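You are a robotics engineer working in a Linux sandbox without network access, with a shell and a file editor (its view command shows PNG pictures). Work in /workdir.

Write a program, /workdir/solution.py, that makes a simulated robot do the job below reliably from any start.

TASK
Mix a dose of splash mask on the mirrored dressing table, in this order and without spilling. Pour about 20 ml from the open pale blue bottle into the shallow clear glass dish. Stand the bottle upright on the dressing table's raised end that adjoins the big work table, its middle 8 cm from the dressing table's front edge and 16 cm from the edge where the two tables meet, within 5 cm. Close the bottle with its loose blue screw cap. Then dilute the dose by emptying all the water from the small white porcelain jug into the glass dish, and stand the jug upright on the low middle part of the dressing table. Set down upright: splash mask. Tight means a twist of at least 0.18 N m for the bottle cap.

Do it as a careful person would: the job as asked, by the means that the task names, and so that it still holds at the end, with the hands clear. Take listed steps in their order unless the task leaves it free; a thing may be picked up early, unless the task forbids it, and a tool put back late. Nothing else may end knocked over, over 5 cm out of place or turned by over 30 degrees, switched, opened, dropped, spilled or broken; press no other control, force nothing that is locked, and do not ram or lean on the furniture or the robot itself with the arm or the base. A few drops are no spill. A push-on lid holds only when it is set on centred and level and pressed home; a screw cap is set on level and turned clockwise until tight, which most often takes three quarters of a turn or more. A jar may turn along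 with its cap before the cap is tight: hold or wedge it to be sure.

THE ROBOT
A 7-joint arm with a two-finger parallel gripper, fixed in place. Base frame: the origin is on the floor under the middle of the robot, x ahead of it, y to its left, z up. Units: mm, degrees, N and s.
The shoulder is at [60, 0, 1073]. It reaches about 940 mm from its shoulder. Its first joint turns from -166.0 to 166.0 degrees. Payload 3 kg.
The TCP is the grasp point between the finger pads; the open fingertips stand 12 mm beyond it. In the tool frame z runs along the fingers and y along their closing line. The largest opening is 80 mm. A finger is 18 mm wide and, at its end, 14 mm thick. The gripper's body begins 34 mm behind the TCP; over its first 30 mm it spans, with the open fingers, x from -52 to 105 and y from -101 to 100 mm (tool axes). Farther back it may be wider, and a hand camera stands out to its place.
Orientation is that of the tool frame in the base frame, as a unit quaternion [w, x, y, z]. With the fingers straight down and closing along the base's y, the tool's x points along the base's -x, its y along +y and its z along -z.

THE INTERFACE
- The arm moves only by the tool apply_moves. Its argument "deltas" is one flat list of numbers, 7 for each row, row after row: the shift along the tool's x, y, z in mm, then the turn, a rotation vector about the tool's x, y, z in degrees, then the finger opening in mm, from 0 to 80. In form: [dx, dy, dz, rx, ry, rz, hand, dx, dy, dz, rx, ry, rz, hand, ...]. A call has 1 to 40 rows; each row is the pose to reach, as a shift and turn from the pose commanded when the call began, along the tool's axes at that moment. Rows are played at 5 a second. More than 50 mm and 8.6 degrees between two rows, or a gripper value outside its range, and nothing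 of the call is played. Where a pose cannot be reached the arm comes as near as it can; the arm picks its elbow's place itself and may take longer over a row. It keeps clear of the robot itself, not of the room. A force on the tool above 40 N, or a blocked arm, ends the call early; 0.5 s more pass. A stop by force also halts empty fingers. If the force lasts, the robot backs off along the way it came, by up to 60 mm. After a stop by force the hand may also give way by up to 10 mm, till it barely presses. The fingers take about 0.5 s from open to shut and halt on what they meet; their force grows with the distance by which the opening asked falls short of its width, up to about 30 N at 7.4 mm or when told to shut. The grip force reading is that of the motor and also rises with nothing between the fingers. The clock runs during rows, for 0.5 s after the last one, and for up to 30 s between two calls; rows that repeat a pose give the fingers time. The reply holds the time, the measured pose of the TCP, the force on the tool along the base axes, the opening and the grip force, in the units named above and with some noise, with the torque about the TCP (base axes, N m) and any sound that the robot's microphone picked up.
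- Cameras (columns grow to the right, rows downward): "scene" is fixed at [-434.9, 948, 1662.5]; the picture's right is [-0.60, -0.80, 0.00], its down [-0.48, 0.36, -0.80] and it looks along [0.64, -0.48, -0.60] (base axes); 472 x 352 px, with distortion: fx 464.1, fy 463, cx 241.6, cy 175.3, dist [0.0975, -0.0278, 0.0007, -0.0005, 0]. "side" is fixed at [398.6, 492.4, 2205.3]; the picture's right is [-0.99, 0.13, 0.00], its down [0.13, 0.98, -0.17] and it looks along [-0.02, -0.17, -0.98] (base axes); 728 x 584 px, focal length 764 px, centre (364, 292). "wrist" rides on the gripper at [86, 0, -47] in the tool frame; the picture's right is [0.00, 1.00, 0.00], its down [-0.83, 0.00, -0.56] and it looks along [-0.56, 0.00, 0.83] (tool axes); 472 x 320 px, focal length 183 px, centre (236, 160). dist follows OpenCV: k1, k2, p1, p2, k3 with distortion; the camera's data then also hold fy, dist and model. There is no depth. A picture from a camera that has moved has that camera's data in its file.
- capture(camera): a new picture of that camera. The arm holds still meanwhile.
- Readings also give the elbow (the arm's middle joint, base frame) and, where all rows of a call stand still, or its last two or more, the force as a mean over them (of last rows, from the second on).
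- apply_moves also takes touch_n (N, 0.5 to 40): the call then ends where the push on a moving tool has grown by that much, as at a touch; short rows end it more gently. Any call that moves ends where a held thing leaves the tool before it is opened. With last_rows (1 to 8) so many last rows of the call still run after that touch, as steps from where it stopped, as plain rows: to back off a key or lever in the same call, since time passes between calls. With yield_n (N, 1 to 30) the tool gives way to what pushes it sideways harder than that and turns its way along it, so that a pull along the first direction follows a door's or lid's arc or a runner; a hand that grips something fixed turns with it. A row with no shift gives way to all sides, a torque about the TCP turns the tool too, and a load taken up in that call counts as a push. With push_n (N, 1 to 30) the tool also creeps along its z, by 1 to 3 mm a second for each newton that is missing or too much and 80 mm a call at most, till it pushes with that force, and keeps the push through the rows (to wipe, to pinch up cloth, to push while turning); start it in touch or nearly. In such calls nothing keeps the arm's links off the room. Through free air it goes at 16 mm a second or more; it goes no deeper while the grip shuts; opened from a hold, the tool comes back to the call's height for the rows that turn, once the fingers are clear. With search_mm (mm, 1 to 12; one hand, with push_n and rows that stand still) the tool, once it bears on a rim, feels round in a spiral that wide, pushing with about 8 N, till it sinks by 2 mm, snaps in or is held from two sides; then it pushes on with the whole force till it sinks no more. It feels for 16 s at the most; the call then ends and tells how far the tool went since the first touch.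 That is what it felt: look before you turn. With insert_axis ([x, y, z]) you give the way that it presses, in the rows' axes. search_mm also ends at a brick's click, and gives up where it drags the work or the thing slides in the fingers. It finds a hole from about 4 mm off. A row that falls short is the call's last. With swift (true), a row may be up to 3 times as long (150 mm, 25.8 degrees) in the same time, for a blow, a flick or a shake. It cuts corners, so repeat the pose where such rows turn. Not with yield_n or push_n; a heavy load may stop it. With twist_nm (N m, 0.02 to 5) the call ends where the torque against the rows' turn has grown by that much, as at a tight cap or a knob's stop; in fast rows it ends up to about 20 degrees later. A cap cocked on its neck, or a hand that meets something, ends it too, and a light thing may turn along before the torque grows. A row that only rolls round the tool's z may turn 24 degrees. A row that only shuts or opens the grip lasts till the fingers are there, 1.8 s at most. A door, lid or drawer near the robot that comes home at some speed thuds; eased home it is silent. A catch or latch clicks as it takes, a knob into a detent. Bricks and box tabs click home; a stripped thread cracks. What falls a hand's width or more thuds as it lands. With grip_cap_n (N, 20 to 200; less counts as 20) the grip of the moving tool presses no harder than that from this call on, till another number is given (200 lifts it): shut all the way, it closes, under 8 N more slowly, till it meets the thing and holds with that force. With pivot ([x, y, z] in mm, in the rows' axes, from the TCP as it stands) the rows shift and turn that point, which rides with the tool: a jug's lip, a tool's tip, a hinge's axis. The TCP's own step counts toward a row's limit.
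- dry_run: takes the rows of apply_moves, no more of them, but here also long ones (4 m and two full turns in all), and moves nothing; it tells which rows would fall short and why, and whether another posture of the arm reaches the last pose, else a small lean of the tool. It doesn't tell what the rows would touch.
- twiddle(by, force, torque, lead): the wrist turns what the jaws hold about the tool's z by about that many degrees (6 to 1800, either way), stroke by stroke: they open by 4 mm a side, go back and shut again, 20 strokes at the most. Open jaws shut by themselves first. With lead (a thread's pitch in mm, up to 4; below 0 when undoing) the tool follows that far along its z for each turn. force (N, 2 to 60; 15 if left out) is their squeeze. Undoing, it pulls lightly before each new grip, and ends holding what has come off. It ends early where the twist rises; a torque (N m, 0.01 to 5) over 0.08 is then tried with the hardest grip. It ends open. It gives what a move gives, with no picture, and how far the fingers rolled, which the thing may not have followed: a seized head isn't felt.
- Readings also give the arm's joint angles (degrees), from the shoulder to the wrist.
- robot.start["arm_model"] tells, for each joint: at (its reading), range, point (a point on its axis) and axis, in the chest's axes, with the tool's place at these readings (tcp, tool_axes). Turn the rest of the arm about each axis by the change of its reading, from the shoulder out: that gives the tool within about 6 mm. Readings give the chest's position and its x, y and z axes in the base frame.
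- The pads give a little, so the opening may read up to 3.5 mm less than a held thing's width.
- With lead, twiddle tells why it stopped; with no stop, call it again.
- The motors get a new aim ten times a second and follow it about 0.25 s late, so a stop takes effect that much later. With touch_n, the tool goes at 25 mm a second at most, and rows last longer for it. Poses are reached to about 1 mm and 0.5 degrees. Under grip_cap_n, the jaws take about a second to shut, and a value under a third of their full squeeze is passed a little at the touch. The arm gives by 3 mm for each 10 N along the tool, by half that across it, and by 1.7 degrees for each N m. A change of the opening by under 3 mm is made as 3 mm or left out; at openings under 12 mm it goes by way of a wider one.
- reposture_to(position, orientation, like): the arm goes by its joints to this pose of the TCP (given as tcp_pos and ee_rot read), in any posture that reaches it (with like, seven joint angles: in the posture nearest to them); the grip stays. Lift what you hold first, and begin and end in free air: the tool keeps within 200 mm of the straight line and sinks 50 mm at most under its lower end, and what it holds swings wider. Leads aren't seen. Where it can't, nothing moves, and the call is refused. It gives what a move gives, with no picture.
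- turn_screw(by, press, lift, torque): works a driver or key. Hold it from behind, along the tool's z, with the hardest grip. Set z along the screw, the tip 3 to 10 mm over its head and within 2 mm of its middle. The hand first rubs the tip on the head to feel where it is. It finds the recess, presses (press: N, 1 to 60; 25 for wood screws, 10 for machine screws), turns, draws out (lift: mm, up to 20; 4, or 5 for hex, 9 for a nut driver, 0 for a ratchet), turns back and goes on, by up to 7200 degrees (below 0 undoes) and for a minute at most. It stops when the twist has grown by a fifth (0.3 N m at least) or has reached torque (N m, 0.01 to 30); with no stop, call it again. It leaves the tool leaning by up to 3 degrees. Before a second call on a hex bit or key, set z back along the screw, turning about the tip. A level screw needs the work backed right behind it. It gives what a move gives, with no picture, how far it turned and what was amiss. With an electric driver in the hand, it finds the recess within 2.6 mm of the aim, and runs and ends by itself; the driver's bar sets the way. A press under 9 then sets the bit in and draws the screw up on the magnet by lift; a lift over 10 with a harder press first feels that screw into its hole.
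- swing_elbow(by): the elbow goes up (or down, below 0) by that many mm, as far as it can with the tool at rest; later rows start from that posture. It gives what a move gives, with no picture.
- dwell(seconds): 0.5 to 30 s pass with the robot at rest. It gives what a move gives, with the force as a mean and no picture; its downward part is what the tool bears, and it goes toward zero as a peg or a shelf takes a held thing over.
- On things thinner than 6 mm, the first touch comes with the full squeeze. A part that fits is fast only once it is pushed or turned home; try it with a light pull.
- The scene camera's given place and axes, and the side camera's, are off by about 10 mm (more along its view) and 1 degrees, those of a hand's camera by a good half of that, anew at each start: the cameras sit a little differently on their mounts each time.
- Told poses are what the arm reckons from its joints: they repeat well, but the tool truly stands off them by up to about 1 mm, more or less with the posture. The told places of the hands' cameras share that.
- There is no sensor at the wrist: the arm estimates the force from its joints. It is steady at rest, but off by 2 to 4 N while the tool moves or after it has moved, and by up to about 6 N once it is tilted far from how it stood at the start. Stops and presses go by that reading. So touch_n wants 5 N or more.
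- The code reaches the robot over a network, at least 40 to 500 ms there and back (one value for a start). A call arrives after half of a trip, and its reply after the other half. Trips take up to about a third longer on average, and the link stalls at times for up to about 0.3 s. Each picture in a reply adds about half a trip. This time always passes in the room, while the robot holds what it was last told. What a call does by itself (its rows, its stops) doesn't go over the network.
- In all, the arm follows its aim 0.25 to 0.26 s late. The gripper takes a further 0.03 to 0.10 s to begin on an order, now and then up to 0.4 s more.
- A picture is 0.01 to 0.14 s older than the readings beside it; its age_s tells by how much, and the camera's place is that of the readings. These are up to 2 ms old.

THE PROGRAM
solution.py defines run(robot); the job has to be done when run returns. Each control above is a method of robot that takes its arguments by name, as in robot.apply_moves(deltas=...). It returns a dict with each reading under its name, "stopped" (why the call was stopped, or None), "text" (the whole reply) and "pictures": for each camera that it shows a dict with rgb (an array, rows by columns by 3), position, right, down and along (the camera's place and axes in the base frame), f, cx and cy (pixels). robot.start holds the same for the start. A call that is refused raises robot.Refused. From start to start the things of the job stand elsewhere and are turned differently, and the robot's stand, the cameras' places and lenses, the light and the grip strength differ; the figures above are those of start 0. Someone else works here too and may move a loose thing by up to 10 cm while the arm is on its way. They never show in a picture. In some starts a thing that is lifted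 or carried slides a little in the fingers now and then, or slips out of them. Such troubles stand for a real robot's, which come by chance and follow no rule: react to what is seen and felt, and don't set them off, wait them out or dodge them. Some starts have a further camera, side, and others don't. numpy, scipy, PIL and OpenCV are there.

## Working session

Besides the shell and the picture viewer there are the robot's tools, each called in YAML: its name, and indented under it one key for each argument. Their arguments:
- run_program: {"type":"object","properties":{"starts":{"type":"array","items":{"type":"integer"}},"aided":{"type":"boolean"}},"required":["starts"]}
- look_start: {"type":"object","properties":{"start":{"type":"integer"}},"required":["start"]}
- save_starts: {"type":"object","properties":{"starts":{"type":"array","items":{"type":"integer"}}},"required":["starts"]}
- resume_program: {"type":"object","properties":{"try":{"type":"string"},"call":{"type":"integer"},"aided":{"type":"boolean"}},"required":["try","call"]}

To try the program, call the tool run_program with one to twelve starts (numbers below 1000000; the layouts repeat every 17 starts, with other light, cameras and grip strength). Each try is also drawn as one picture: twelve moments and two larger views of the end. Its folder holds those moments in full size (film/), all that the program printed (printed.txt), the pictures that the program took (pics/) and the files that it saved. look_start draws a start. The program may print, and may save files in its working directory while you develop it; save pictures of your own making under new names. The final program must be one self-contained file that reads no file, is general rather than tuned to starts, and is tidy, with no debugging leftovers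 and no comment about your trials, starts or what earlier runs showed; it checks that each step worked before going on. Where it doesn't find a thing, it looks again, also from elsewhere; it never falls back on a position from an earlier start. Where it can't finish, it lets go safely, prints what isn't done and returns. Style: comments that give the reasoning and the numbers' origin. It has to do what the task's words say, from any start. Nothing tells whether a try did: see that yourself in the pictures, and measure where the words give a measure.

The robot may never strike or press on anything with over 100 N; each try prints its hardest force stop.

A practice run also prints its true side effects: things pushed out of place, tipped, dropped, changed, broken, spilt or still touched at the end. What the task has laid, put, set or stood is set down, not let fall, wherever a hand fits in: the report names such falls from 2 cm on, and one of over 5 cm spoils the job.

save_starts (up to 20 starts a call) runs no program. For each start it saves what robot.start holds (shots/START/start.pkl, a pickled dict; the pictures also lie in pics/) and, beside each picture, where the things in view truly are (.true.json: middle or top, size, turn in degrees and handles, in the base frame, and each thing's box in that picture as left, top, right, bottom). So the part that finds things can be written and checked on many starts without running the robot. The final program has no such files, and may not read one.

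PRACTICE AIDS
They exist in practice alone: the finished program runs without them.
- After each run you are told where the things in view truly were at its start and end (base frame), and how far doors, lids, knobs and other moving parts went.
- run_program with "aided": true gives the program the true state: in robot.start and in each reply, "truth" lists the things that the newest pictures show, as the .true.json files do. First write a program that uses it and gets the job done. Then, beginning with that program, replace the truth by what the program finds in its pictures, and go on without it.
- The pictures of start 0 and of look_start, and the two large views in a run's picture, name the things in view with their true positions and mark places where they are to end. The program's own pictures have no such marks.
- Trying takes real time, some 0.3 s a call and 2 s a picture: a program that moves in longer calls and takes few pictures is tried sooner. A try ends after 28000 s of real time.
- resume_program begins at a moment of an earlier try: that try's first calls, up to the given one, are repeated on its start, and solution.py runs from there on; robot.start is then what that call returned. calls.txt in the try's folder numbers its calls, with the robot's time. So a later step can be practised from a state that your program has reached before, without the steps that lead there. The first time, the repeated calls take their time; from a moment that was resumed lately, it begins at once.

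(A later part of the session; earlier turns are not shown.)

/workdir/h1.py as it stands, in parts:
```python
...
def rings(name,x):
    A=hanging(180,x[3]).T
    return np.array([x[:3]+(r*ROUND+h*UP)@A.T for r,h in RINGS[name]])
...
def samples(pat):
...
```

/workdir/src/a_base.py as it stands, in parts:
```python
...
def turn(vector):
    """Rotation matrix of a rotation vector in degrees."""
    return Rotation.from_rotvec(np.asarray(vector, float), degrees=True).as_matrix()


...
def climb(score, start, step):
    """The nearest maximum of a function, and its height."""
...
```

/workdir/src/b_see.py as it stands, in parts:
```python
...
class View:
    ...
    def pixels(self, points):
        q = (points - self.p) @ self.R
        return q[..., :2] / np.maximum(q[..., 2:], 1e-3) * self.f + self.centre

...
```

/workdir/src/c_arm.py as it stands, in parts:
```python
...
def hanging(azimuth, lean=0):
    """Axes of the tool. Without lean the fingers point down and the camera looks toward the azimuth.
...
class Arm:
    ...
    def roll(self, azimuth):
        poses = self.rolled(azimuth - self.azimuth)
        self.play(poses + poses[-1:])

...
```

```bash
cd /workdir && cat > h3.py <<'E'
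from h1 import *
def edge(view,curves,signed,w):
    uv=view.pixels(curves); t=np.roll(uv,1,-2)-np.roll(uv,-1,-2); n=t[...,::-1]*[1,-1]; n*=w/np.linalg.norm(n,axis=-1,keepdims=True)
    a,b=(cv2.remap(view.tones,(uv+s).astype(np.float32),None,cv2.INTER_LINEAR,borderMode=cv2.BORDER_REPLICATE) for s in (n,-n))
    ch=np.maximum((a-b)[...,0],0) if signed else np.linalg.norm((a-b)*[1,2,2],axis=-1)
    return (ch/(ch+0.075*w)).mean(-1)
ims=[]
for d,n,name,first,v,x0,tr in samples(sys.argv[1]):
    if name!=sys.argv[2]: continue
    sg=name[0]=='b'
    if first:
        ring=rings(name[:-1],x0)[0]; g=np.mgrid[-4:4.1:.5,-3:3.1:.5,-4:4.1:.5].reshape(3,-1).T
        s=edge(v,ring+g[:,None],sg,1.5); sh,s0=climb(lambda x:edge(v,(ring+x)[None],sg,1.5)[0],g[s.argmax()],.3); trr=tr
        print(d,n,name,'ref',sh,'%.2f'%s0); up=hanging(180,x0[3]).T[:,2]
        continue
    sl,pv=np.arange(-4,16.1,.5),np.arange(-16,16.1,.5)
    C=np.array([(ring-a*up)@turn([0,-b,0]).T+sh for a in sl for b in pv])
    s=edge(v,C,sg,1.5).reshape(len(sl),-1); i,j=np.unravel_index(s.argmax(),s.shape)
    if abs(sl[i])>.6 or abs(pv[j])>.6 or abs(tr-trr).max()>2.2 or s.max()<.85*s0: print('      ',n,'slide',sl[i],'pivot',pv[j],'%.2f'%s.max(),'unmoved %.2f'%s[8,32],' true',tr-trr)
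E
for k in bottleS jugS capT jugT; do python h3.py '02[78]*' $k; done
```

```text
027_start1 42 bottleS ref [0.1 1.8 1.9] 0.83
027_start2 42 bottleS ref [-0.8  0.3  0.6] 0.83
027_start3 42 bottleS ref [-1.   1.1 -0.4] 0.80
       44 slide 0.5 pivot 1.5 0.78 unmoved 0.43  true [-0.4 -0.1  2.3  1. ]
       46 slide 0.5 pivot 1.5 0.80 unmoved 0.46  true [-0.1 -0.6  2.1  0.4]
       56 slide 0.5 pivot 1.5 0.80 unmoved 0.48  true [-0.6 -0.9  1.5  1.1]
       59 slide 0.5 pivot 1.5 0.80 unmoved 0.48  true [-0.5 -0.7  1.6  1. ]
027_start5 42 bottleS ref [-0.6  0.5  0. ] 0.81
027_start6 42 bottleS ref [-0.6  0.1  1.1] 0.83
027_start7 42 bottleS ref [-0.6 -1.2  1.8] 0.82
       56 slide 0.0 pivot -3.5 0.82 unmoved 0.24  true [-0.4 -0.2  1.2  3.1]
       59 slide 1.0 pivot -3.0 0.82 unmoved 0.27  true [-0.3  0.2  1.   3. ]
028_start10 42 bottleS ref [-0.1  0.1  0.1] 0.85
028_start11 42 bottleS ref [-1.2 -0.9  1.9] 0.80
       46 slide 1.0 pivot 5.0 0.80 unmoved 0.26  true [-0.9  0.1 -0.4  4. ]
       56 slide 1.0 pivot 5.0 0.80 unmoved 0.24  true [-1.4 -0.5  0.6  4.6]
       59 slide 1.0 pivot 5.0 0.82 unmoved 0.26  true [-0.7 -0.7  0.3  4.6]
028_start12 42 bottleS ref [-1.7  0.2 -0.3] 0.82
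       46 slide -1.0 pivot -0.5 0.82 unmoved 0.81  true [-0.1 -1.  -1.   0.2]
028_start13 42 bottleS ref [-0.6  1.3  0.7] 0.82
       46 slide -1.0 pivot -0.5 0.79 unmoved 0.78  true [ 0.8  0.1 -0.5 -0.7]
028_start8 42 bottleS ref [-2.6 -0.9 -0.8] 0.83
028_start9 42 bottleS ref [-1.4  1.4  3.6] 0.84
       56 slide 1.0 pivot -4.0 0.84 unmoved 0.21  true [-0.5  0.3 -0.5  2.8]
       59 slide 1.0 pivot -4.0 0.84 unmoved 0.23  true [-0.4 -0.   0.1  2.8]
027_start2 193 jugS ref [ 2.5 -0.1 -2.6] 0.83
       197 slide -1.0 pivot 5.5 0.79 unmoved 0.50  true [ 1.4  0.9 -2.   6.2]
       200 slide 0.0 pivot 6.5 0.85 unmoved 0.61  true [ 1.   0.3 -2.1  6.4]
       202 slide -0.5 pivot 6.0 0.85 unmoved 0.60  true [ 1.2  0.6 -1.2  6.3]
       204 slide -0.5 pivot 6.5 0.85 unmoved 0.60  true [ 0.7  0.9 -2.   6.3]
       206 slide -0.5 pivot 6.0 0.85 unmoved 0.60  true [ 0.5  0.6 -1.9  6.3]
       208 slide -0.5 pivot 6.0 0.85 unmoved 0.60  true [ 0.5  0.6 -1.9  6.3]
       210 slide -0.5 pivot 6.0 0.80 unmoved 0.54  true [ 0.8  1.1 -1.8  5.9]
       213 slide -0.5 pivot 6.0 0.82 unmoved 0.58  true [ 0.3  0.6 -2.1  5.9]
027_start5 196 jugS ref [ 1.   0.5 -2. ] 0.81
027_start6 187 jugS ref [ 1.5 -0.8 -0.9] 0.79
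027_start7 214 jugS ref [ 1.8 -1.  -2.9] 0.81
028_start10 203 jugS ref [ 1.7  0.2 -3.3] 0.82
       205 slide -0.5 pivot 2.5 0.81 unmoved 0.68  true [ 0.7 -0.6 -0.4  3.1]
       207 slide -0.5 pivot 2.5 0.81 unmoved 0.68  true [ 0.1  0.1 -1.   3.7]
       210 slide 0.0 pivot 3.0 0.84 unmoved 0.71  true [ 0.4  0.2 -0.6  3.6]
       212 slide 0.0 pivot 3.0 0.83 unmoved 0.70  true [-0.2  0.6 -1.   3.6]
       214 slide 0.5 pivot 3.0 0.83 unmoved 0.70  true [ 0.5  0.5 -0.3  3.6]
       216 slide -0.5 pivot 2.5 0.84 unmoved 0.71  true [ 0.4  0.6 -0.8  3.6]
       218 slide -0.5 pivot 2.5 0.84 unmoved 0.71  true [ 0.4  0.6 -0.8  3.6]
       220 slide 0.0 pivot 3.0 0.79 unmoved 0.67  true [ 0.   0.1 -0.9  4.3]
       223 slide -0.5 pivot 2.5 0.81 unmoved 0.68  true [ 0.7  0.  -0.6  4.3]
028_start11 270 jugS ref [ 0.2  1.2 -1.5] 0.80
       272 slide 2.0 pivot 2.0 0.83 unmoved 0.47  true [-1.6  0.1 -0.1  3. ]
       274 slide 2.0 pivot 2.0 0.78 unmoved 0.53  true [-1.5 -0.3 -1.   4.6]
       277 slide 2.0 pivot 2.0 0.83 unmoved 0.59  true [-1.9 -0.3 -0.8  4.6]
       279 slide 2.0 pivot 2.0 0.84 unmoved 0.58  true [-1.9 -0.5 -0.9  3.8]
       281 slide 2.0 pivot 2.0 0.84 unmoved 0.57  true [-1.4 -0.5 -1.1  3.8]
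       283 slide 2.5 pivot 2.0 0.84 unmoved 0.55  true [-1.1 -0.2 -1.3  3.8]
       285 slide 2.5 pivot 2.0 0.84 unmoved 0.56  true [-1.1 -0.2 -1.3  3.8]
       287 slide -2.0 pivot 7.0 0.79 unmoved 0.44  true [ 0.8 -0.2 -0.5  7.3]
       290 slide -2.0 pivot 7.0 0.79 unmoved 0.42  true [ 1.5  0.2 -0.3  7.4]
028_start12 243 jugS ref [ 1.4  0.3 -2.6] 0.78
028_start13 206 jugS ref [ 0.7  0.7 -1.4] 0.80
       210 slide -1.0 pivot 5.0 0.79 unmoved 0.54  true [ 0.4  0.3 -1.4  4.6]
       213 slide -1.0 pivot 5.0 0.81 unmoved 0.54  true [ 0.6  0.  -0.8  4.6]
       215 slide -1.0 pivot 5.0 0.82 unmoved 0.53  true [ 0.3  0.3 -1.1  4.6]
       217 slide -1.0 pivot 5.0 0.82 unmoved 0.56  true [ 1.   0.2 -1.5  4.6]
       219 slide -1.0 pivot 5.0 0.83 unmoved 0.56  true [ 1.1  0.5 -1.   4.6]
       221 slide -1.0 pivot 5.0 0.83 unmoved 0.56  true [ 1.1  0.5 -1.   4.6]
       223 slide -2.0 pivot 9.0 0.76 unmoved 0.43  true [ 0.3 -0.3 -0.4  8.1]
       226 slide -2.5 pivot 11.5 0.77 unmoved 0.37  true [ 0.8 -0.4 -1.2 11.2]
028_start8 238 jugS ref [ 0.9  0.8 -1.8] 0.81
       242 slide -1.0 pivot 4.5 0.81 unmoved 0.55  true [ 0.7 -0.2 -1.2  5.2]
       245 slide -1.0 pivot 4.5 0.82 unmoved 0.56  true [ 0.5 -0.9 -1.9  5.5]
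       247 slide -1.0 pivot 4.5 0.81 unmoved 0.55  true [ 0.  -0.4 -1.1  5.5]
       249 slide -1.0 pivot 4.5 0.81 unmoved 0.57  true [ 1.2 -0.2 -0.9  5.5]
       251 slide -1.0 pivot 4.5 0.80 unmoved 0.57  true [ 0.7 -0.1 -1.1  5.5]
       253 slide -1.0 pivot 4.5 0.81 unmoved 0.56  true [ 0.7 -0.1 -1.1  5.5]
       255 slide -1.0 pivot 4.5 0.79 unmoved 0.53  true [ 0.5 -0.2 -1.3  4.9]
       258 slide -1.0 pivot 4.5 0.81 unmoved 0.52  true [ 0.1 -0.8 -1.7  4.9]
028_start9 256 jugS ref [ 2.2  0.8 -0.2] 0.80
       258 slide 3.5 pivot 3.0 0.79 unmoved 0.52  true [-3.3  0.  -0.1  3.9]
       260 slide 0.0 pivot 3.5 0.78 unmoved 0.63  true [ 0.4 -0.3 -2.   3.2]
       263 slide 0.0 pivot 3.5 0.84 unmoved 0.68  true [ 0.5 -0.1 -1.7  4. ]
       265 slide 0.0 pivot 3.5 0.83 unmoved 0.68  true [ 0.6  0.5 -2.1  4. ]
       267 slide 0.0 pivot 3.5 0.84 unmoved 0.68  true [ 0.3 -0.6 -1.7  4. ]
       269 slide 0.0 pivot 3.5 0.83 unmoved 0.68  true [ 0.7  0.2 -1.6  4. ]
       271 slide 0.0 pivot 3.5 0.83 unmoved 0.68  true [ 0.7  0.2 -1.6  4. ]
       273 slide 0.0 pivot 3.5 0.76 unmoved 0.62  true [ 0.2 -0.1 -0.6  3.9]
       276 slide -0.5 pivot 3.0 0.79 unmoved 0.65  true [ 0.1  0.2 -1.   3.9]
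027_start1 78 capT ref [ 3.6 -0.5 -2.6] 0.68
       80 slide -4.0 pivot -16.0 0.78 unmoved 0.68  true [ 0.2  0.6 -0.3  0. ]
       89 slide -0.5 pivot -3.0 0.70 unmoved 0.62  true [0.4 1.6 0.  0.2]
027_start2 81 capT ref [ 4.9  1.2 -2.4] 0.69
       83 slide -4.0 pivot -16.0 0.75 unmoved 0.69  true [ 0.   0.9 -0.7 -0.2]
       92 slide -0.5 pivot -3.5 0.74 unmoved 0.63  true [-0.2  0.2  0.2 -0.4]
027_start3 80 capT ref [-1.  -1.1 -0.3] 0.69
       91 slide 0.0 pivot -1.5 0.70 unmoved 0.69  true [ 0.8  0.1 -0.2 -0.9]
027_start5 80 capT ref [ 3.7 -0.9 -2.6] 0.68
       82 slide -0.5 pivot -1.5 0.68 unmoved 0.66  true [-0.3 -1.1  0.5  0.1]
       91 slide -0.5 pivot -3.5 0.70 unmoved 0.60  true [ 0.3 -0.5 -0.7  1. ]
027_start6 80 capT ref [ 4.8  1.  -2.3] 0.68
       82 slide -4.0 pivot -16.0 0.67 unmoved 0.65  true [ 0.1 -0.6  0.2  0. ]
       91 slide -0.5 pivot -3.0 0.70 unmoved 0.61  true [-0.9 -0.8  0.1 -0.4]
027_start7 79 capT ref [ 5.5  0.9 -1.9] 0.65
       81 slide -0.5 pivot -1.0 0.68 unmoved 0.65  true [-0.3  0.7 -0.2 -0. ]
       90 slide -0.5 pivot -2.5 0.72 unmoved 0.61  true [ 0.   0.7 -0.5  0.9]
028_start10 79 capT ref [ 3.1  0.1 -1.6] 0.71
       90 slide 0.0 pivot -3.5 0.75 unmoved 0.69  true [0.1 0.1 0.4 0.1]
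028_start11 79 capT ref [ 5.9  1.  -0.9] 0.71
       81 slide -0.5 pivot -1.0 0.64 unmoved 0.63  true [0.3 0.3 0.  0. ]
       90 slide -0.5 pivot -3.0 0.71 unmoved 0.62  true [1.  1.6 0.5 0. ]
028_start12 81 capT ref [ 2.6 -1.3 -1.6] 0.67
       92 slide 0.0 pivot -2.5 0.73 unmoved 0.69  true [ 1.  -0.5 -0.5 -0.3]
028_start13 81 capT ref [ 4.  -2.  -1.7] 0.71
       83 slide -0.5 pivot -1.0 0.72 unmoved 0.69  true [-0.1  0.   0.4  0. ]
       92 slide -0.5 pivot -3.5 0.72 unmoved 0.64  true [-0.5  0.3  0.1 -0.2]
028_start8 79 capT ref [-1.5 -0.6  1. ] 0.70
       81 slide -3.5 pivot -16.0 0.75 unmoved 0.72  true [-0.2  0.5  0.1  0. ]
       90 slide 0.0 pivot -1.0 0.79 unmoved 0.78  true [-0.1  0.5  0.3  0. ]
028_start9 81 capT ref [ 0.6 -1.  -0.6] 0.70
       92 slide 0.0 pivot -2.5 0.73 unmoved 0.68  true [ 0.6  0.7 -0.4 -0. ]
027_start2 174 jugT ref [ 1.1  0.6 -1. ] 0.77
       176 slide 0.0 pivot -1.0 0.77 unmoved 0.76  true [ 0.2 -0.2 -0.2 -0.1]
       180 slide 0.0 pivot -1.5 0.75 unmoved 0.74  true [ 0.7  0.4  0.1 -0.1]
027_start5 176 jugT ref [-0.7  0.5  0.1] 0.72
027_start6 169 jugT ref [-3.4 -0.1  0.6] 0.72
       171 slide -0.5 pivot 1.0 0.70 unmoved 0.69  true [ 0.2 -0.1  0.3  0. ]
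       174 slide 0.0 pivot -1.0 0.73 unmoved 0.73  true [-0.3 -1.8  0.3  1.2]
027_start7 196 jugT ref [-2.6 -1.4  1.1] 0.77
028_start10 183 jugT ref [ 0.4  0.1 -1. ] 0.82
       185 slide 0.0 pivot -1.0 0.77 unmoved 0.77  true [0.2 0.3 0.3 0.1]
       189 slide 0.0 pivot -1.5 0.78 unmoved 0.77  true [-0.5 -0.2  0.1  0. ]
028_start11 212 jugT ref [-0.3  1.4  0.8] 0.69
       217 slide 1.0 pivot 12.5 0.69 unmoved 0.46  true [-11.2   0.9  10.    0.3]
028_start11 252 jugT ref [-1.4  0.6  0.9] 0.71
       257 slide 0.0 pivot -1.0 0.74 unmoved 0.73  true [-0.5  0.2  0.5  0.3]
028_start12 223 jugT ref [-1.5  0.7  0.6] 0.81
028_start13 187 jugT ref [ 0.4 -0.7  0.6] 0.73
       192 slide 11.0 pivot 0.0 0.79 unmoved 0.46  true [ 0.8 -1.1  9.8  2.1]
028_start8 181 jugT ref [-0.1  0.6  0.9] 0.76
       183 slide 0.0 pivot -1.0 0.75 unmoved 0.74  true [-0.4 -0.4 -0.2  0. ]
       186 slide 2.5 pivot -0.5 0.69 unmoved 0.55  true [ 0.8 -3.   2.2  1.5]
028_start8 220 jugT ref [-2.6  0.4  1.9] 0.75
028_start9 236 jugT ref [0.8 0.5 0.6] 0.77
       238 slide 0.0 pivot -1.0 0.74 unmoved 0.74  true [-0.  -0.1 -0.5  0. ]
       242 slide 0.0 pivot -1.0 0.72 unmoved 0.71  true [-0.2  0.3 -0.2  0.8]
```

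```bash
cd /workdir && ls && cat mk.sh && cat src/a_base.py && cat src/b_see.py
```

```text
__pycache__
an.py
anom.py
build.sh
cal.py
calls.py
data.py
e1.py
e10.py
e11.py
e2.py
e3.py
e4.py
e5.py
e6.py
e7.py
e8.py
e9.py
f1.py
f2.py
f3.py
h1.py
h2.py
h3.py
holdpics.py
kin.py
lay.py
lib0.py
lib1.py
mk.sh
mont.py
mounts.pkl
moved.py
old
ortho.py
ov.py
p1.py
p2.py
p3.py
p4.py
p5.py
p6.py
p7.py
p8.py
p9.py
pics
prep.py
q1.py
q2.py
q3.py
q4.py
q5.py
q6.py
q7.py
q8.py
runs
shots
slide.py
solution.py
src
src_v1
start0
t1.py
t2.py
tab.py
v
#!/bin/bash
cd /workdir/src; cat a_base.py b_see.py c_arm.py d_hold.py e_job.py "$@" | grep -vE '^from [a-z]_[a-z]+ import' > ../solution.py; cd ..; python -m pyflakes solution.py 2>/dev/null || python -m py_compile solution.py
"""Mixes a dose of splash mask on the mirrored dressing table.

Everything is found with the hand camera and planned in the table's frame: the origin is on the
floor under the corner where the front edge meets the work table, x runs toward the wall and y
toward the work table. Azimuths count anticlockwise from x. Units are mm, degrees and N.
"""
from dataclasses import dataclass

import cv2
import numpy as np
from scipy.ndimage import gaussian_filter1d
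from scipy.optimize import least_squares, minimize
from scipy.spatial.transform import Rotation

# The dressing table, as measured: two raised ends, level with the work table, and a low middle.
HIGH, LOW = 800.0, 754.0
NEAR_STEP, FAR_STEP = -245.0, -851.0
UP = np.array([0.0, 0.0, 1.0])


class Trouble(Exception):
    """A step did not work out."""


def turn(vector):
    """Rotation matrix of a rotation vector in degrees."""
    return Rotation.from_rotvec(np.asarray(vector, float), degrees=True).as_matrix()


def heading(azimuth):
    """Level unit vector, or vectors, at an azimuth."""
    a = np.radians(azimuth)
    return np.stack([np.cos(a), np.sin(a), np.zeros_like(a)], -1)


def azimuth_of(vector):
    return np.degrees(np.arctan2(vector[1], vector[0]))


def at(place, z):
    return np.array([place[0], place[1], z], float)


def apart(a, b):
    """Distance as seen from above."""
    return np.hypot(a[0] - b[0], a[1] - b[1])


def plane(xs, ys, z):
    x, y = np.meshgrid(xs, ys, indexing='ij')
    return np.dstack([x, y, np.full(x.shape, z)])


def climb(score, start, step):
    """The nearest maximum of a function, and its height."""
    start = np.asarray(start, float)
    simplex = start + np.eye(len(start) + 1, len(start)) * step
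    result = minimize(lambda x: -score(x), start, method='Nelder-Mead',
                      options=dict(initial_simplex=simplex, xatol=0.03, fatol=1e-3))
    return result.x, -result.fun


ROUND = heading(np.arange(0, 360, 5.0))


@dataclass(frozen=True)
class Thing:
    name: str
    ground: float   # height of the top that it stands on
    height: float   # of its round upper edge above that
    radius: float   # of that edge
    region: tuple   # x from, x to, y from, y to: the part of that top which is free to stand on
    hover: float    # height of the TCP for a close look: the fingers clear whatever stands near
    sure: float     # a match this good is the thing: midway between its score and the clutter's

    @property
    def top(self):
        return self.ground + self.height


BOTTLE = Thing('bottle', HIGH, 134.3, 8.2, (10, 230, -240, 40), 1000, 0.55)
CAP = Thing('cap', HIGH, 30, 12.5, (5, 230, -240, 40), 965, 0.52)
DISH = Thing('dish', LOW, 30.5, 42.5, (35, 240, -830, -275), 935, 0.08)
JUG = Thing('jug', LOW, 82.5, 18, (30, 250, -840, -265), 930, 0.5)


from a_base import *
# ---------------------------------------------------------------------------------------- seeing

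class View:
    """A picture of the hand camera, and the mapping between its pixels and the room."""

    def __init__(self, picture):
        self.rgb = picture['rgb']
        self.f = picture['f']
        self.centre = np.array([picture['cx'], picture['cy']]) - 0.5
        u, _, vt = np.linalg.svd(np.array([picture['right'], picture['down'], picture['along']]).T)
        self.told = np.array(picture['position'], float), u @ vt
        self.p, self.R = self.told
        # Brightness, green less red and blue less green. As logarithms, their differences
        # depend neither on the exposure nor on the colour cast.
        r, g, b = np.log(cv2.GaussianBlur(self.rgb.astype(np.float32), (0, 0), 0.6) + 30).transpose(2, 0, 1)
        self.tones = np.dstack([(r + g + b) / 3, g - r, b - g])
        # The fingers fill the lowest third of the picture.
        self.free = np.ones(r.shape, np.float32)
        self.free[215:] = 0

    def place(self, mount, origin=np.zeros(3), axes=np.eye(3)):
        """Corrects the told pose by the mount's error and puts it into the given frame."""
        p, R = self.told
        self.p, self.R = axes.T @ (p + R @ mount[:3] - origin), axes.T @ R @ turn(mount[3:])
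        return self

    def pixels(self, points):
        q = (points - self.p) @ self.R
        return q[..., :2] / np.maximum(q[..., 2:], 1e-3) * self.f + self.centre

    def rays(self, pixels):
        d = np.c_[(pixels - self.centre) / self.f, np.ones(len(pixels))] @ self.R.T
        return d / np.linalg.norm(d, axis=1, keepdims=True)

    def sample(self, points):
        """Tones at a two-dimensional array of points, and which of them the picture shows."""
        uv = self.pixels(points).astype(np.float32)
        return (cv2.remap(self.tones, uv, None, cv2.INTER_LINEAR, borderMode=cv2.BORDER_REPLICATE),
                cv2.remap(self.free, uv, None, cv2.INTER_LINEAR))


class Calibration:
    """Finds how the hand camera sits on its mount: a shift and a turn in its own axes.

    The arm's poses are exact, so the right mount is the one under which the two rays to each
    feature that two pictures share do meet.
    """

    def __init__(self):
        self.marks, self.pairs, self.mount = [], [], np.zeros(6)

    def add(self, view):
        # Features match best when each picture is first redrawn as if taken straight down.
        view.place(self.mount)
        f, size = 200, 640
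        level = np.array([[f, 0, -size / 2], [0, -f, -size / 2], [0, 0, -1.0]])
        lens = np.array([[view.f, 0, view.centre[0]], [0, view.f, view.centre[1]], [0, 0, 1]])
        warp = level @ view.R @ np.linalg.inv(lens)
        grey = cv2.warpPerspective(cv2.cvtColor(view.rgb, cv2.COLOR_RGB2GRAY), warp, (size, size),
                                   flags=cv2.INTER_CUBIC, borderMode=cv2.BORDER_REPLICATE)
        shown = cv2.erode(cv2.warpPerspective(view.free, warp, (size, size)).astype(np.uint8), np.ones((7, 7)))
        points, codes = cv2.SIFT_create(contrastThreshold=0.015, enable_precise_upscale=True).detectAndCompute(grey, shown)
        if len(points) < 20:
            return
        pixels = cv2.perspectiveTransform(np.array([[point.pt for point in points]]), np.linalg.inv(warp))[0]
        angles = np.array([point.angle for point in points])
        codes = np.sqrt(codes / codes.sum(1, keepdims=True))
        for other, its_pixels, its_angles, its_codes in self.marks:
            if np.linalg.norm(view.p - other.place(self.mount).p) < 40:
                continue
            alike = (abs((angles[:, None] - its_angles + 180) % 360 - 180) < 25).astype(np.uint8)
            found = [two[0] for two in cv2.BFMatcher().knnMatch(codes, its_codes, k=2, mask=alike)
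                     if len(two) == 2 and two[0].distance < 0.75 * two[1].distance]
            if len(found) < 8:
                continue
            here, there = pixels[[m.queryIdx for m in found]], its_pixels[[m.trainIdx for m in found]]
            near = abs(self.miss(view, other, here, there)) < 15
            if near.sum() >= 8:
                self.pairs.append((view, other, here[near], there[near]))
        self.marks.append((view, pixels, angles, codes))

    @staticmethod
    def miss(a, b, in_a, in_b):
        """By how many pixels matched rays pass each other."""
        rays_a, rays_b, base = a.rays(in_a), b.rays(in_b), (b.p - a.p) / np.linalg.norm(b.p - a.p)
        across_a, across_b = np.cross(base, rays_a), np.cross(base, rays_b)
        return a.f * (across_a * rays_b).sum(1) / np.sqrt((across_a ** 2 + across_b ** 2).sum(1) + 1e-6)

    def solve(self):
        spread = np.array([6, 6, 12, 0.6, 0.6, 0.6])    # the mount's stated error

        def misses(mount):
            for view, *_ in self.marks:
                view.place(mount)
            return np.concatenate([self.miss(*pair) for pair in self.pairs] + [0.3 * mount / spread])

        for pixels in (3, 1, 0.4):
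            self.mount = least_squares(misses, self.mount, bounds=(-4 * spread, 4 * spread), loss='cauchy',
                                       f_scale=pixels, x_scale=spread, xtol=1e-4).x
        return self.mount


def find_table(views):
    """Match (0 to 1), yaw and corner of the two tables: an L of greenish glass over a wooden floor."""
    step = 10
    grid = np.arange(-1200, 1200, step)
    green, seen = 0, 0
    for view in views:
        tones, shown = view.sample(plane(grid, grid, HIGH))
        green, seen = green + shown * tones[..., 1], seen + shown
    green = green / np.maximum(seen, 1e-3)
    shown = (seen > 0.5).astype(np.float32)
    around = cv2.blur(green * shown, (25, 25)) / (cv2.blur(shown, (25, 25)) + 1e-3)
    greener = shown * np.tanh((green - around) / 0.015)
    # The pattern is a 60 mm band on either side of the dressing table's front (1100 long)
    # and of the work table's end, which stands out from it by 340.
    x, y, _ = (plane(np.arange(-400, 80, step), np.arange(-1100, 400, step), 0) + step / 2).transpose(2, 0, 1)
    inside = np.maximum(x, np.minimum(y, x + 340))
    outline = (np.sign(inside) * (abs(inside) < 60)).astype(np.float32)
    best = (-np.inf,)
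    for yaw in range(-180, 180, 2):
        axes = turn([0, 0, yaw])
        index = ((plane(grid, grid, 0) @ axes.T)[..., 1::-1] - grid[0]) / step
        turned = cv2.remap(greener, index.astype(np.float32), None, cv2.INTER_LINEAR)
        score = cv2.filter2D(turned, -1, outline / abs(outline).sum(), anchor=(1100 // step, 400 // step),
                             borderType=cv2.BORDER_CONSTANT)
        i, j = np.unravel_index(score.argmax(), score.shape)
        if score[i, j] > best[0]:
            best = score[i, j], yaw, axes @ [grid[i] - step / 2, grid[j] - step / 2, 0]
    return best


def edge_offset(views, lines, across):
    """By how much parallel lines at the height of the raised tops lie off the edges that the views show.

    Edges at other heights, such as the foot of a panel, shift from view to view and so drop out.
    """
    offsets, profile = np.arange(-60, 61.0), 0
    for a, b in lines:
        points = np.linspace(at(a, HIGH), at(b, HIGH), 50) + offsets[:, None, None] * across
        sharp, seen = 0, 0
        for view in views:
            (one, shown), (other, _) = view.sample(points + 1.5 * across), view.sample(points - 1.5 * across)
            sharp = sharp + np.linalg.norm((np.tanh((one - other) * [1, 2, 2] / 0.06) * shown[..., None]).mean(1), axis=1)
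            seen = seen + shown.mean(1)
        profile = profile + sharp / np.maximum(seen, 1)
    return offsets[gaussian_filter1d(profile, 2.5).argmax()]


def fit_table(views):
    """Turn and shift that lay the table's frame on the fronts of the raised ends, the seam and the steps."""
    near, far = (edge_offset(views, [((0, y + 110), (0, y - 110))], heading(0)) for y in (-120, -980))
    y = edge_offset(views, [((-320, 0), (-10, 0))] + [((10, y), (140, y)) for y in (0, NEAR_STEP, FAR_STEP)], heading(90))
    slope = (far - near) / (980 - 120)
    return np.degrees(slope), np.array([near - 120 * slope, y, 0])


def round_kernel(xs, ys, radius, width, waves):
    """A ring with so many complex waves round it, the grid widened for it, and the slice back."""
    step = xs[1] - xs[0]
    n = int(radius / step) + 4
    x, y, _ = plane(*[np.arange(-n, n + 1) * step] * 2, 0).transpose(2, 0, 1)
    ring = np.exp(-0.5 * ((np.hypot(x, y) - radius) / width) ** 2)
    return ((ring / ring.sum() * np.exp(1j * waves * np.arctan2(y, x))).astype(np.complex64),
            [np.arange(-n, len(v) + n) * step + v[0] for v in (xs, ys)], np.s_[n:-n, n:-n])


def ring_map(views, xs, ys, z, radius):
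    """For each centre on a grid, how well (up to 1) edges follow a level circle in all views.

    Mirror images and things at other heights shift from view to view, and so drop out.
    """
    step = xs[1] - xs[0]
    ring, wide, back = round_kernel(xs, ys, radius, 0.6 * step, 2)
    total, seen = 0, 0
    for view in views:
        tones, shown = view.sample(plane(*wide, z))
        shown = cv2.erode(shown, np.ones((3, 3)))
        gx, gy = np.gradient(tones * np.float32([1, 2, 2]), axis=(0, 1))
        # Squaring the gradient makes dark-to-light and light-to-dark count alike.
        edge = ((gx + 1j * gy) ** 2).sum(2) * shown / ((gx ** 2 + gy ** 2).sum(2) + (0.012 * step) ** 2)
        edge = edge.astype(np.complex64)
        total = total + cv2.filter2D(edge.real, -1, ring.real) + cv2.filter2D(edge.imag, -1, ring.imag)
        seen = seen + cv2.filter2D(shown, -1, abs(ring))
    return (total / np.maximum(seen, min(2, len(views))))[back]


def dish_map(views, xs, ys):
    """The clear dish shows by the 30 beads round its rim, and by the circles of rim and foot."""
    step = xs[1] - xs[0]
    beads, wide, back = round_kernel(xs, ys, DISH.radius, 0.8, 30)
    spots, seen = 0, 0
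    for view in views:
        tones, shown = view.sample(plane(*wide, DISH.top))
        fine, coarse = (cv2.GaussianBlur(tones[..., 0], (0, 0), mm / step) for mm in (0.7, 1.5))
        detail = fine - coarse
        spots = spots + shown * detail / np.sqrt(cv2.GaussianBlur(detail ** 2, (0, 0), 3 / step) + 0.012 ** 2)
        seen = seen + shown
    spots = (spots / np.sqrt(np.maximum(seen, 1))).astype(np.float32)
    beaded = np.hypot(cv2.filter2D(spots, -1, beads.real), cv2.filter2D(spots, -1, beads.imag))[back]
    circles = sum(weight * ring_map(views, xs, ys, z, radius) for weight, z, radius in (
        (1, DISH.top, DISH.radius), (0.5, LOW + 3, 23), (0.5, LOW + 2, 26)))
    return cv2.GaussianBlur(beaded, (0, 0), 0.7) * np.maximum(circles, 0)


def search(views, thing, around=None, reach=0):
    """The best place for a thing in its region, or within reach of a place, and the match there."""
    x0, x1, y0, y1 = thing.region
    if around is not None:
        x0, x1 = max(x0, around[0] - reach), min(x1, around[0] + reach)
        y0, y1 = max(y0, around[1] - reach), min(y1, around[1] + reach)
    xs, ys = np.arange(x0, x1 + 2.0), np.arange(y0, y1 + 2.0)
    score = dish_map(views, xs, ys) if thing is DISH else ring_map(views, xs, ys, thing.top, thing.radius)
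    i, j = np.unravel_index(score.argmax(), score.shape)
    return np.array([xs[i], ys[j], thing.ground]), score[i, j]


def ring_score(views, centre, radius, spokes=ROUND):
    """Mean strength (0 to 1) of the edges across one circle."""
    total = 0
    for view in views:
        (inner, outer), _ = view.sample(centre + np.array([radius - 0.5, radius + 0.5])[:, None, None] * spokes)
        change = np.linalg.norm((outer - inner) * [1, 2, 2], axis=1)
        total += (change / (change + 0.075)).mean()
    return total / len(views)


def find_handle(views, jug):
    """Azimuth of the jug's handle: a bow, 7 thick, in the colour of the rim and edged on both sides."""
    azimuths = np.arange(-180, 180, 3.0)
    bow = np.array([(28, 76), (33, 73), (36.5, 68), (38, 62), (37.5, 56), (35, 50)])    # radius, height
    points = jug + bow[:, :1, None] * heading(azimuths) + bow[:, 1:, None] * UP
    colour, edges = 0, 0
    for view in views:
        tones, _ = view.sample(points)
        rim = np.median(view.sample(jug + 18.5 * ROUND[None] + 81 * UP)[0][0], 0)
        unlike = (np.linalg.norm((tones - rim)[..., 1:], axis=2) / 0.04
                  + np.maximum(rim[0] - tones[..., 0] - 0.25, 0) / 0.3)
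        colour = colour + (1 / (1 + unlike ** 2)).mean(0)
        across = np.cross(np.gradient(points, axis=0), points - view.p)
        across /= np.linalg.norm(across, axis=2, keepdims=True)
        weaker = np.minimum(*(np.linalg.norm(
            (view.sample(points + 4.5 * side)[0] - view.sample(points + 2 * side)[0]) * [1, 2, 2], axis=2)
            for side in (across, -across)))
        edges = edges + (weaker / (weaker + 0.1)).mean(0)
    return azimuths[(colour * edges).argmax()]
```

```bash
cd /workdir && cat src/c_arm.py && cat src/d_hold.py
```

```text
from a_base import *
# ---------------------------------------------------------------------------------------- moving

TRAVEL = 1020    # the capped bottle stands 947 high, and the hand reaches 52 below a level tool
GIVE = np.array([0.15, 0.15, 0.35])    # mm for each newton on the hanging tool


def hanging(azimuth, lean=0):
    """Axes of the tool. Without lean the fingers point down and the camera looks toward the azimuth.

    A lean swings the fingers away from the azimuth, till at 90 they are level with the camera on
    top. The closing line is always level.
    """
    return turn([0, 0, azimuth]) @ turn([0, lean, 0]) @ np.diag([-1.0, 1, -1])


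class Arm:
    """Moves the tool between stations. A station is (place of the TCP, azimuth, lean)."""

    def __init__(self, robot):
        self.robot, self.reply = robot, robot.start
        self.origin, self.axes, self.mount = np.zeros(3), np.eye(3), np.zeros(6)
        self.hand = 80.0
        self.p, self.R = self.measured()    # the commanded pose, from which rows count

    def measured(self):
        w, *xyz = self.reply['ee_rot']
        return (self.axes.T @ (self.reply['tcp_pos'] - self.origin),
                self.axes.T @ Rotation.from_quat(xyz + [w]).as_matrix())

    def shift_frame(self, yaw, origin):
        """Goes on in a frame that is turned and shifted so from the present one."""
        self.origin, self.axes = self.origin + self.axes @ origin, self.axes @ turn([0, 0, yaw])
        self.p, self.R = self.measured()

    def bearing(self, place):
        """Azimuth of a place as seen from the shoulder."""
        return azimuth_of(at(place, 0) - self.axes.T @ ([60, 0, 0] - self.origin))

    @property
    def azimuth(self):
        # The last joint lets the tool turn from 120 below the bearing to 210 above it.
        lowest = self.bearing(self.p) - 135
        return (azimuth_of(self.R[:, 1]) - 90 - lowest) % 360 + lowest

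    @property
    def lean(self):
        return np.degrees(np.arctan2(self.R[2, 0], -self.R[2, 2]))

    def path(self, stations, mm, degrees):
        poses, last = [], np.r_[self.p, self.azimuth, self.lean]
        for place, azimuth, lean in stations:
            goal = np.r_[place, azimuth, lean]
            n = int(max(np.linalg.norm((goal - last)[:3]) / mm, np.linalg.norm((goal - last)[3:]) / degrees)) + 1
            poses += [(x[:3], hanging(*x[3:])) for x in np.linspace(last, goal, n + 1)[1:]]
            last = goal
        return poses

    def rows(self, poses):
        return [float(v) for p, R in poses for v in (
            *self.R.T @ (p - self.p), *Rotation.from_matrix(self.R.T @ R).as_rotvec(degrees=True), self.hand)]

    def play(self, poses, **options):
        """Plays poses and tells why the robot stopped, if it did."""
        while poses:
            # A call has 40 rows at most, and its rotation vectors have to stay short of a half turn.
            n = 1
            while n < min(40, len(poses)) and np.trace(self.R.T @ poses[n][1]) > 1 + 2 * np.cos(np.radians(160)):
                n += 1
            self.reply = self.robot.apply_moves(deltas=self.rows(poses[:n]), **options)
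            if self.reply['stopped'] or 'out of reach' in self.reply['text']:
                self.p, self.R = self.measured()
                return self.reply['stopped'] or 'a pose is out of reach'
            (self.p, self.R), poses = poses[n - 1], poses[n:]
        return None

    def through(self, stations, mm=45, degrees=8):
        """Moves through free air, with at most so long a step for each row."""
        poses = self.path(stations, mm, degrees)
        stopped = self.play(poses + poses[-1:] * 2)
        if stopped and (self.reply['stopped'] or np.linalg.norm(self.p - poses[-1][0]) > 4):
            raise Trouble(f'the arm did not get through: {stopped}')
        self.correct(2, 1)

    def correct(self, mm, degrees):
        """Whether the tool is further off than this. If it is, the next move makes up for it."""
        p, R = self.measured()
        off = apart(p, self.p) > mm or Rotation.from_matrix(R.T @ self.R).magnitude() > np.radians(degrees)
        if off:
            self.p, self.R = p, R
        return off

    def go(self, place, azimuth=None, lean=None, **pace):
        self.through([(place, self.azimuth if azimuth is None else azimuth, self.lean if lean is None else lean)], **pace)

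    def rolled(self, by, degrees=22, sink=0):
        """Poses that turn the hanging tool on the spot, anticlockwise from above."""
        return [(self.p - part * sink * UP, self.R @ turn([0, 0, -part * by]))
                for part in np.linspace(0, 1, int(abs(by) / degrees) + 2)[1:]]

    def roll(self, azimuth):
        poses = self.rolled(azimuth - self.azimuth)
        self.play(poses + poses[-1:])

    def travel(self, place, azimuth, lean=0):
        """Goes to a station by way of a height at which the hand clears all that stands on the table."""
        height = max(TRAVEL, place[2])
        stations = [(at(self.p, max(TRAVEL, self.p[2])), self.azimuth, self.lean)]
        if abs(azimuth - self.azimuth) > 60:    # the wrist turns that far only while the tool hangs
            stations += [(stations[0][0], self.azimuth, 0), (at(place, height), azimuth, 0)]
        self.through(stations + [(at(place, height), azimuth, lean), (place, azimuth, lean)])

    def aim(self, place, azimuth):
        """Comes down on a place until the readings agree with it.

        The arm takes no notice of a step under a millimetre, so each correction starts from above.
        """
        for _ in range(4):
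            self.through([(place + 6 * UP, azimuth, 0), (place, azimuth, 0)], mm=15)
            if not self.correct(0.35, 0.5):
                return

    def can(self, stations):
        """Whether the arm reaches these stations one after the other, starting from where it is."""
        poses = [(place, hanging(azimuth, lean)) for place, azimuth, lean in stations]
        return not self.robot.dry_run(deltas=self.rows(poses))['would fall short']

    def grip(self, opening):
        """Opens or shuts the fingers, and gives the opening that they stop at."""
        self.hand = opening
        self.play([(self.p, self.R)])
        self.play([(self.p, self.R)] * 2)
        return self.reply['opening']

    def touch_down(self, lowest):
        """Sinks at 10 mm/s until something bears the tool, and tells whether it does."""
        poses = self.path([(at(self.p, lowest), self.azimuth, self.lean)], 2, 8)
        return self.play([(p, self.R) for p, _ in poses], touch_n=6) is not None

    @property
    def push(self):
        return self.reply['force'][2]

    def bear(self, place, newtons, gain, by=0):
        """One step toward bearing down so hard on a place, while the tool turns by so many degrees.

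        Under load the arm also gives outward and leans, which would tip the bottle. That is made up for.
        """
        p, R = self.measured()
        shift = at(place - p, 0) + GIVE * (self.axes.T @ self.reply['force'] - newtons * UP)
        plumb = np.degrees(np.cross(R[:, 2], -UP))
        pose = self.p + np.clip(gain * shift, -4, 4), turn(gain * plumb + by * UP) @ self.R
        return self.play([pose])

    def press(self, place, newtons):
        for _ in range(15):
            if self.bear(place, newtons, 1):
                break
            if self.push > newtons - 3:
                return
        raise Trouble(f'the hand does not get to press with {newtons} N')

    def look(self):
        picture = self.robot.capture(camera='wrist')['pictures']['wrist']
        return View(picture).place(self.mount, self.origin, self.axes)


from a_base import *
from c_arm import *
from b_see import *
# ------------------------------------------------------------------------------ vessels in the hand

@dataclass(frozen=True)
class Shape:
    outline: tuple   # (radius, height) pairs from the foot up
    lip: float       # how far from the axis the liquid leaves
    waist: float     # height at which the fingers take it from the side
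    width: float     # the opening that they read there


SHAPES = {BOTTLE: Shape(((22, 0), (22, 25), (22, 50), (22, 75), (22, 105), (11, 134)), 9, 82, 41),
          JUG: Shape(((22, 0), (28, 12), (30, 25), (27, 40), (17, 55), (20, 82)), 27, 57, 27.5)}
HAND_CORNERS = np.array([(x, y, z) for x in (-52, 105) for y in (-45, 45) for z in (-34, -64)], float)


def headroom(points):
    """Heights that a carried vessel keeps: 7 over the dish's rim, and over the raised end near it."""
    raised = np.clip(np.minimum(points[:, 0] + 25, points[:, 1] - NEAR_STEP + 25) / 12, 0, 1)
    return DISH.top + 7 + raised * (HIGH - DISH.top)


class Hold:
    """How a thing sits in the fingers: its foot in the tool's frame, and the lean that sets it upright."""

    def __init__(self, thing, arm, place):
        self.thing, self.upright = thing, arm.lean
        self.foot = arm.R.T @ (at(place, thing.ground) - arm.p)
        self.foot[1] = 0    # the fingers centre it
        self.opening = arm.reply['opening']

    def axes(self, upright=None):
        """The thing's axes in the tool's frame: x away from the hand, z up."""
        return hanging(180, self.upright if upright is None else upright).T

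    def standing(self, place, azimuth):
        """The station at which the thing is upright with its foot at a place."""
        return place - hanging(azimuth, self.upright) @ self.foot, azimuth, self.upright

    def pouring(self, lip, azimuth, tilt):
        """The lowest safe station at which the vessel is tilted so, with its lip over a place."""
        shape, R = SHAPES[self.thing], hanging(azimuth, self.upright - tilt)
        hull = np.concatenate([r * ROUND[::6] + h * UP for r, h in shape.outline] + [[[shape.lip, 0, self.thing.height]]])
        hull = (hull @ self.axes().T + self.foot) @ R.T
        place = at(lip - hull[-1], 0)
        hull += place
        # The camera ends up lowest when the jug is upside down; the sachet under it is 767 high.
        place[2] = max((headroom(hull) - hull[:, 2]).max(), 777 - (HAND_CORNERS @ R.T)[:, 2].min())
        return place, azimuth, self.upright - tilt


def pool_radius(view, dish):
    """Radius of the milky pool and the strength of its edge: it is lighter and less green than glass."""
    def edge(x):
        (inner, outer), shown = view.sample(at(dish + at(x, 0), POOL) + (x[2] + np.array([-0.8, 0.8]))[:, None, None] * ROUND)
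        step = np.tanh((inner - outer) @ [1, -4, 0] / 0.2)
        return (step * shown[1]).sum() / max(shown[1].sum(), 30)

    start = max(((x, y, r) for x in range(-6, 7, 2) for y in range(-6, 7, 2) for r in np.arange(24, 40.0)), key=edge)
    (_, _, radius), strength = climb(edge, start, 0.5)
    return radius, strength


POOL = LOW + 12
```

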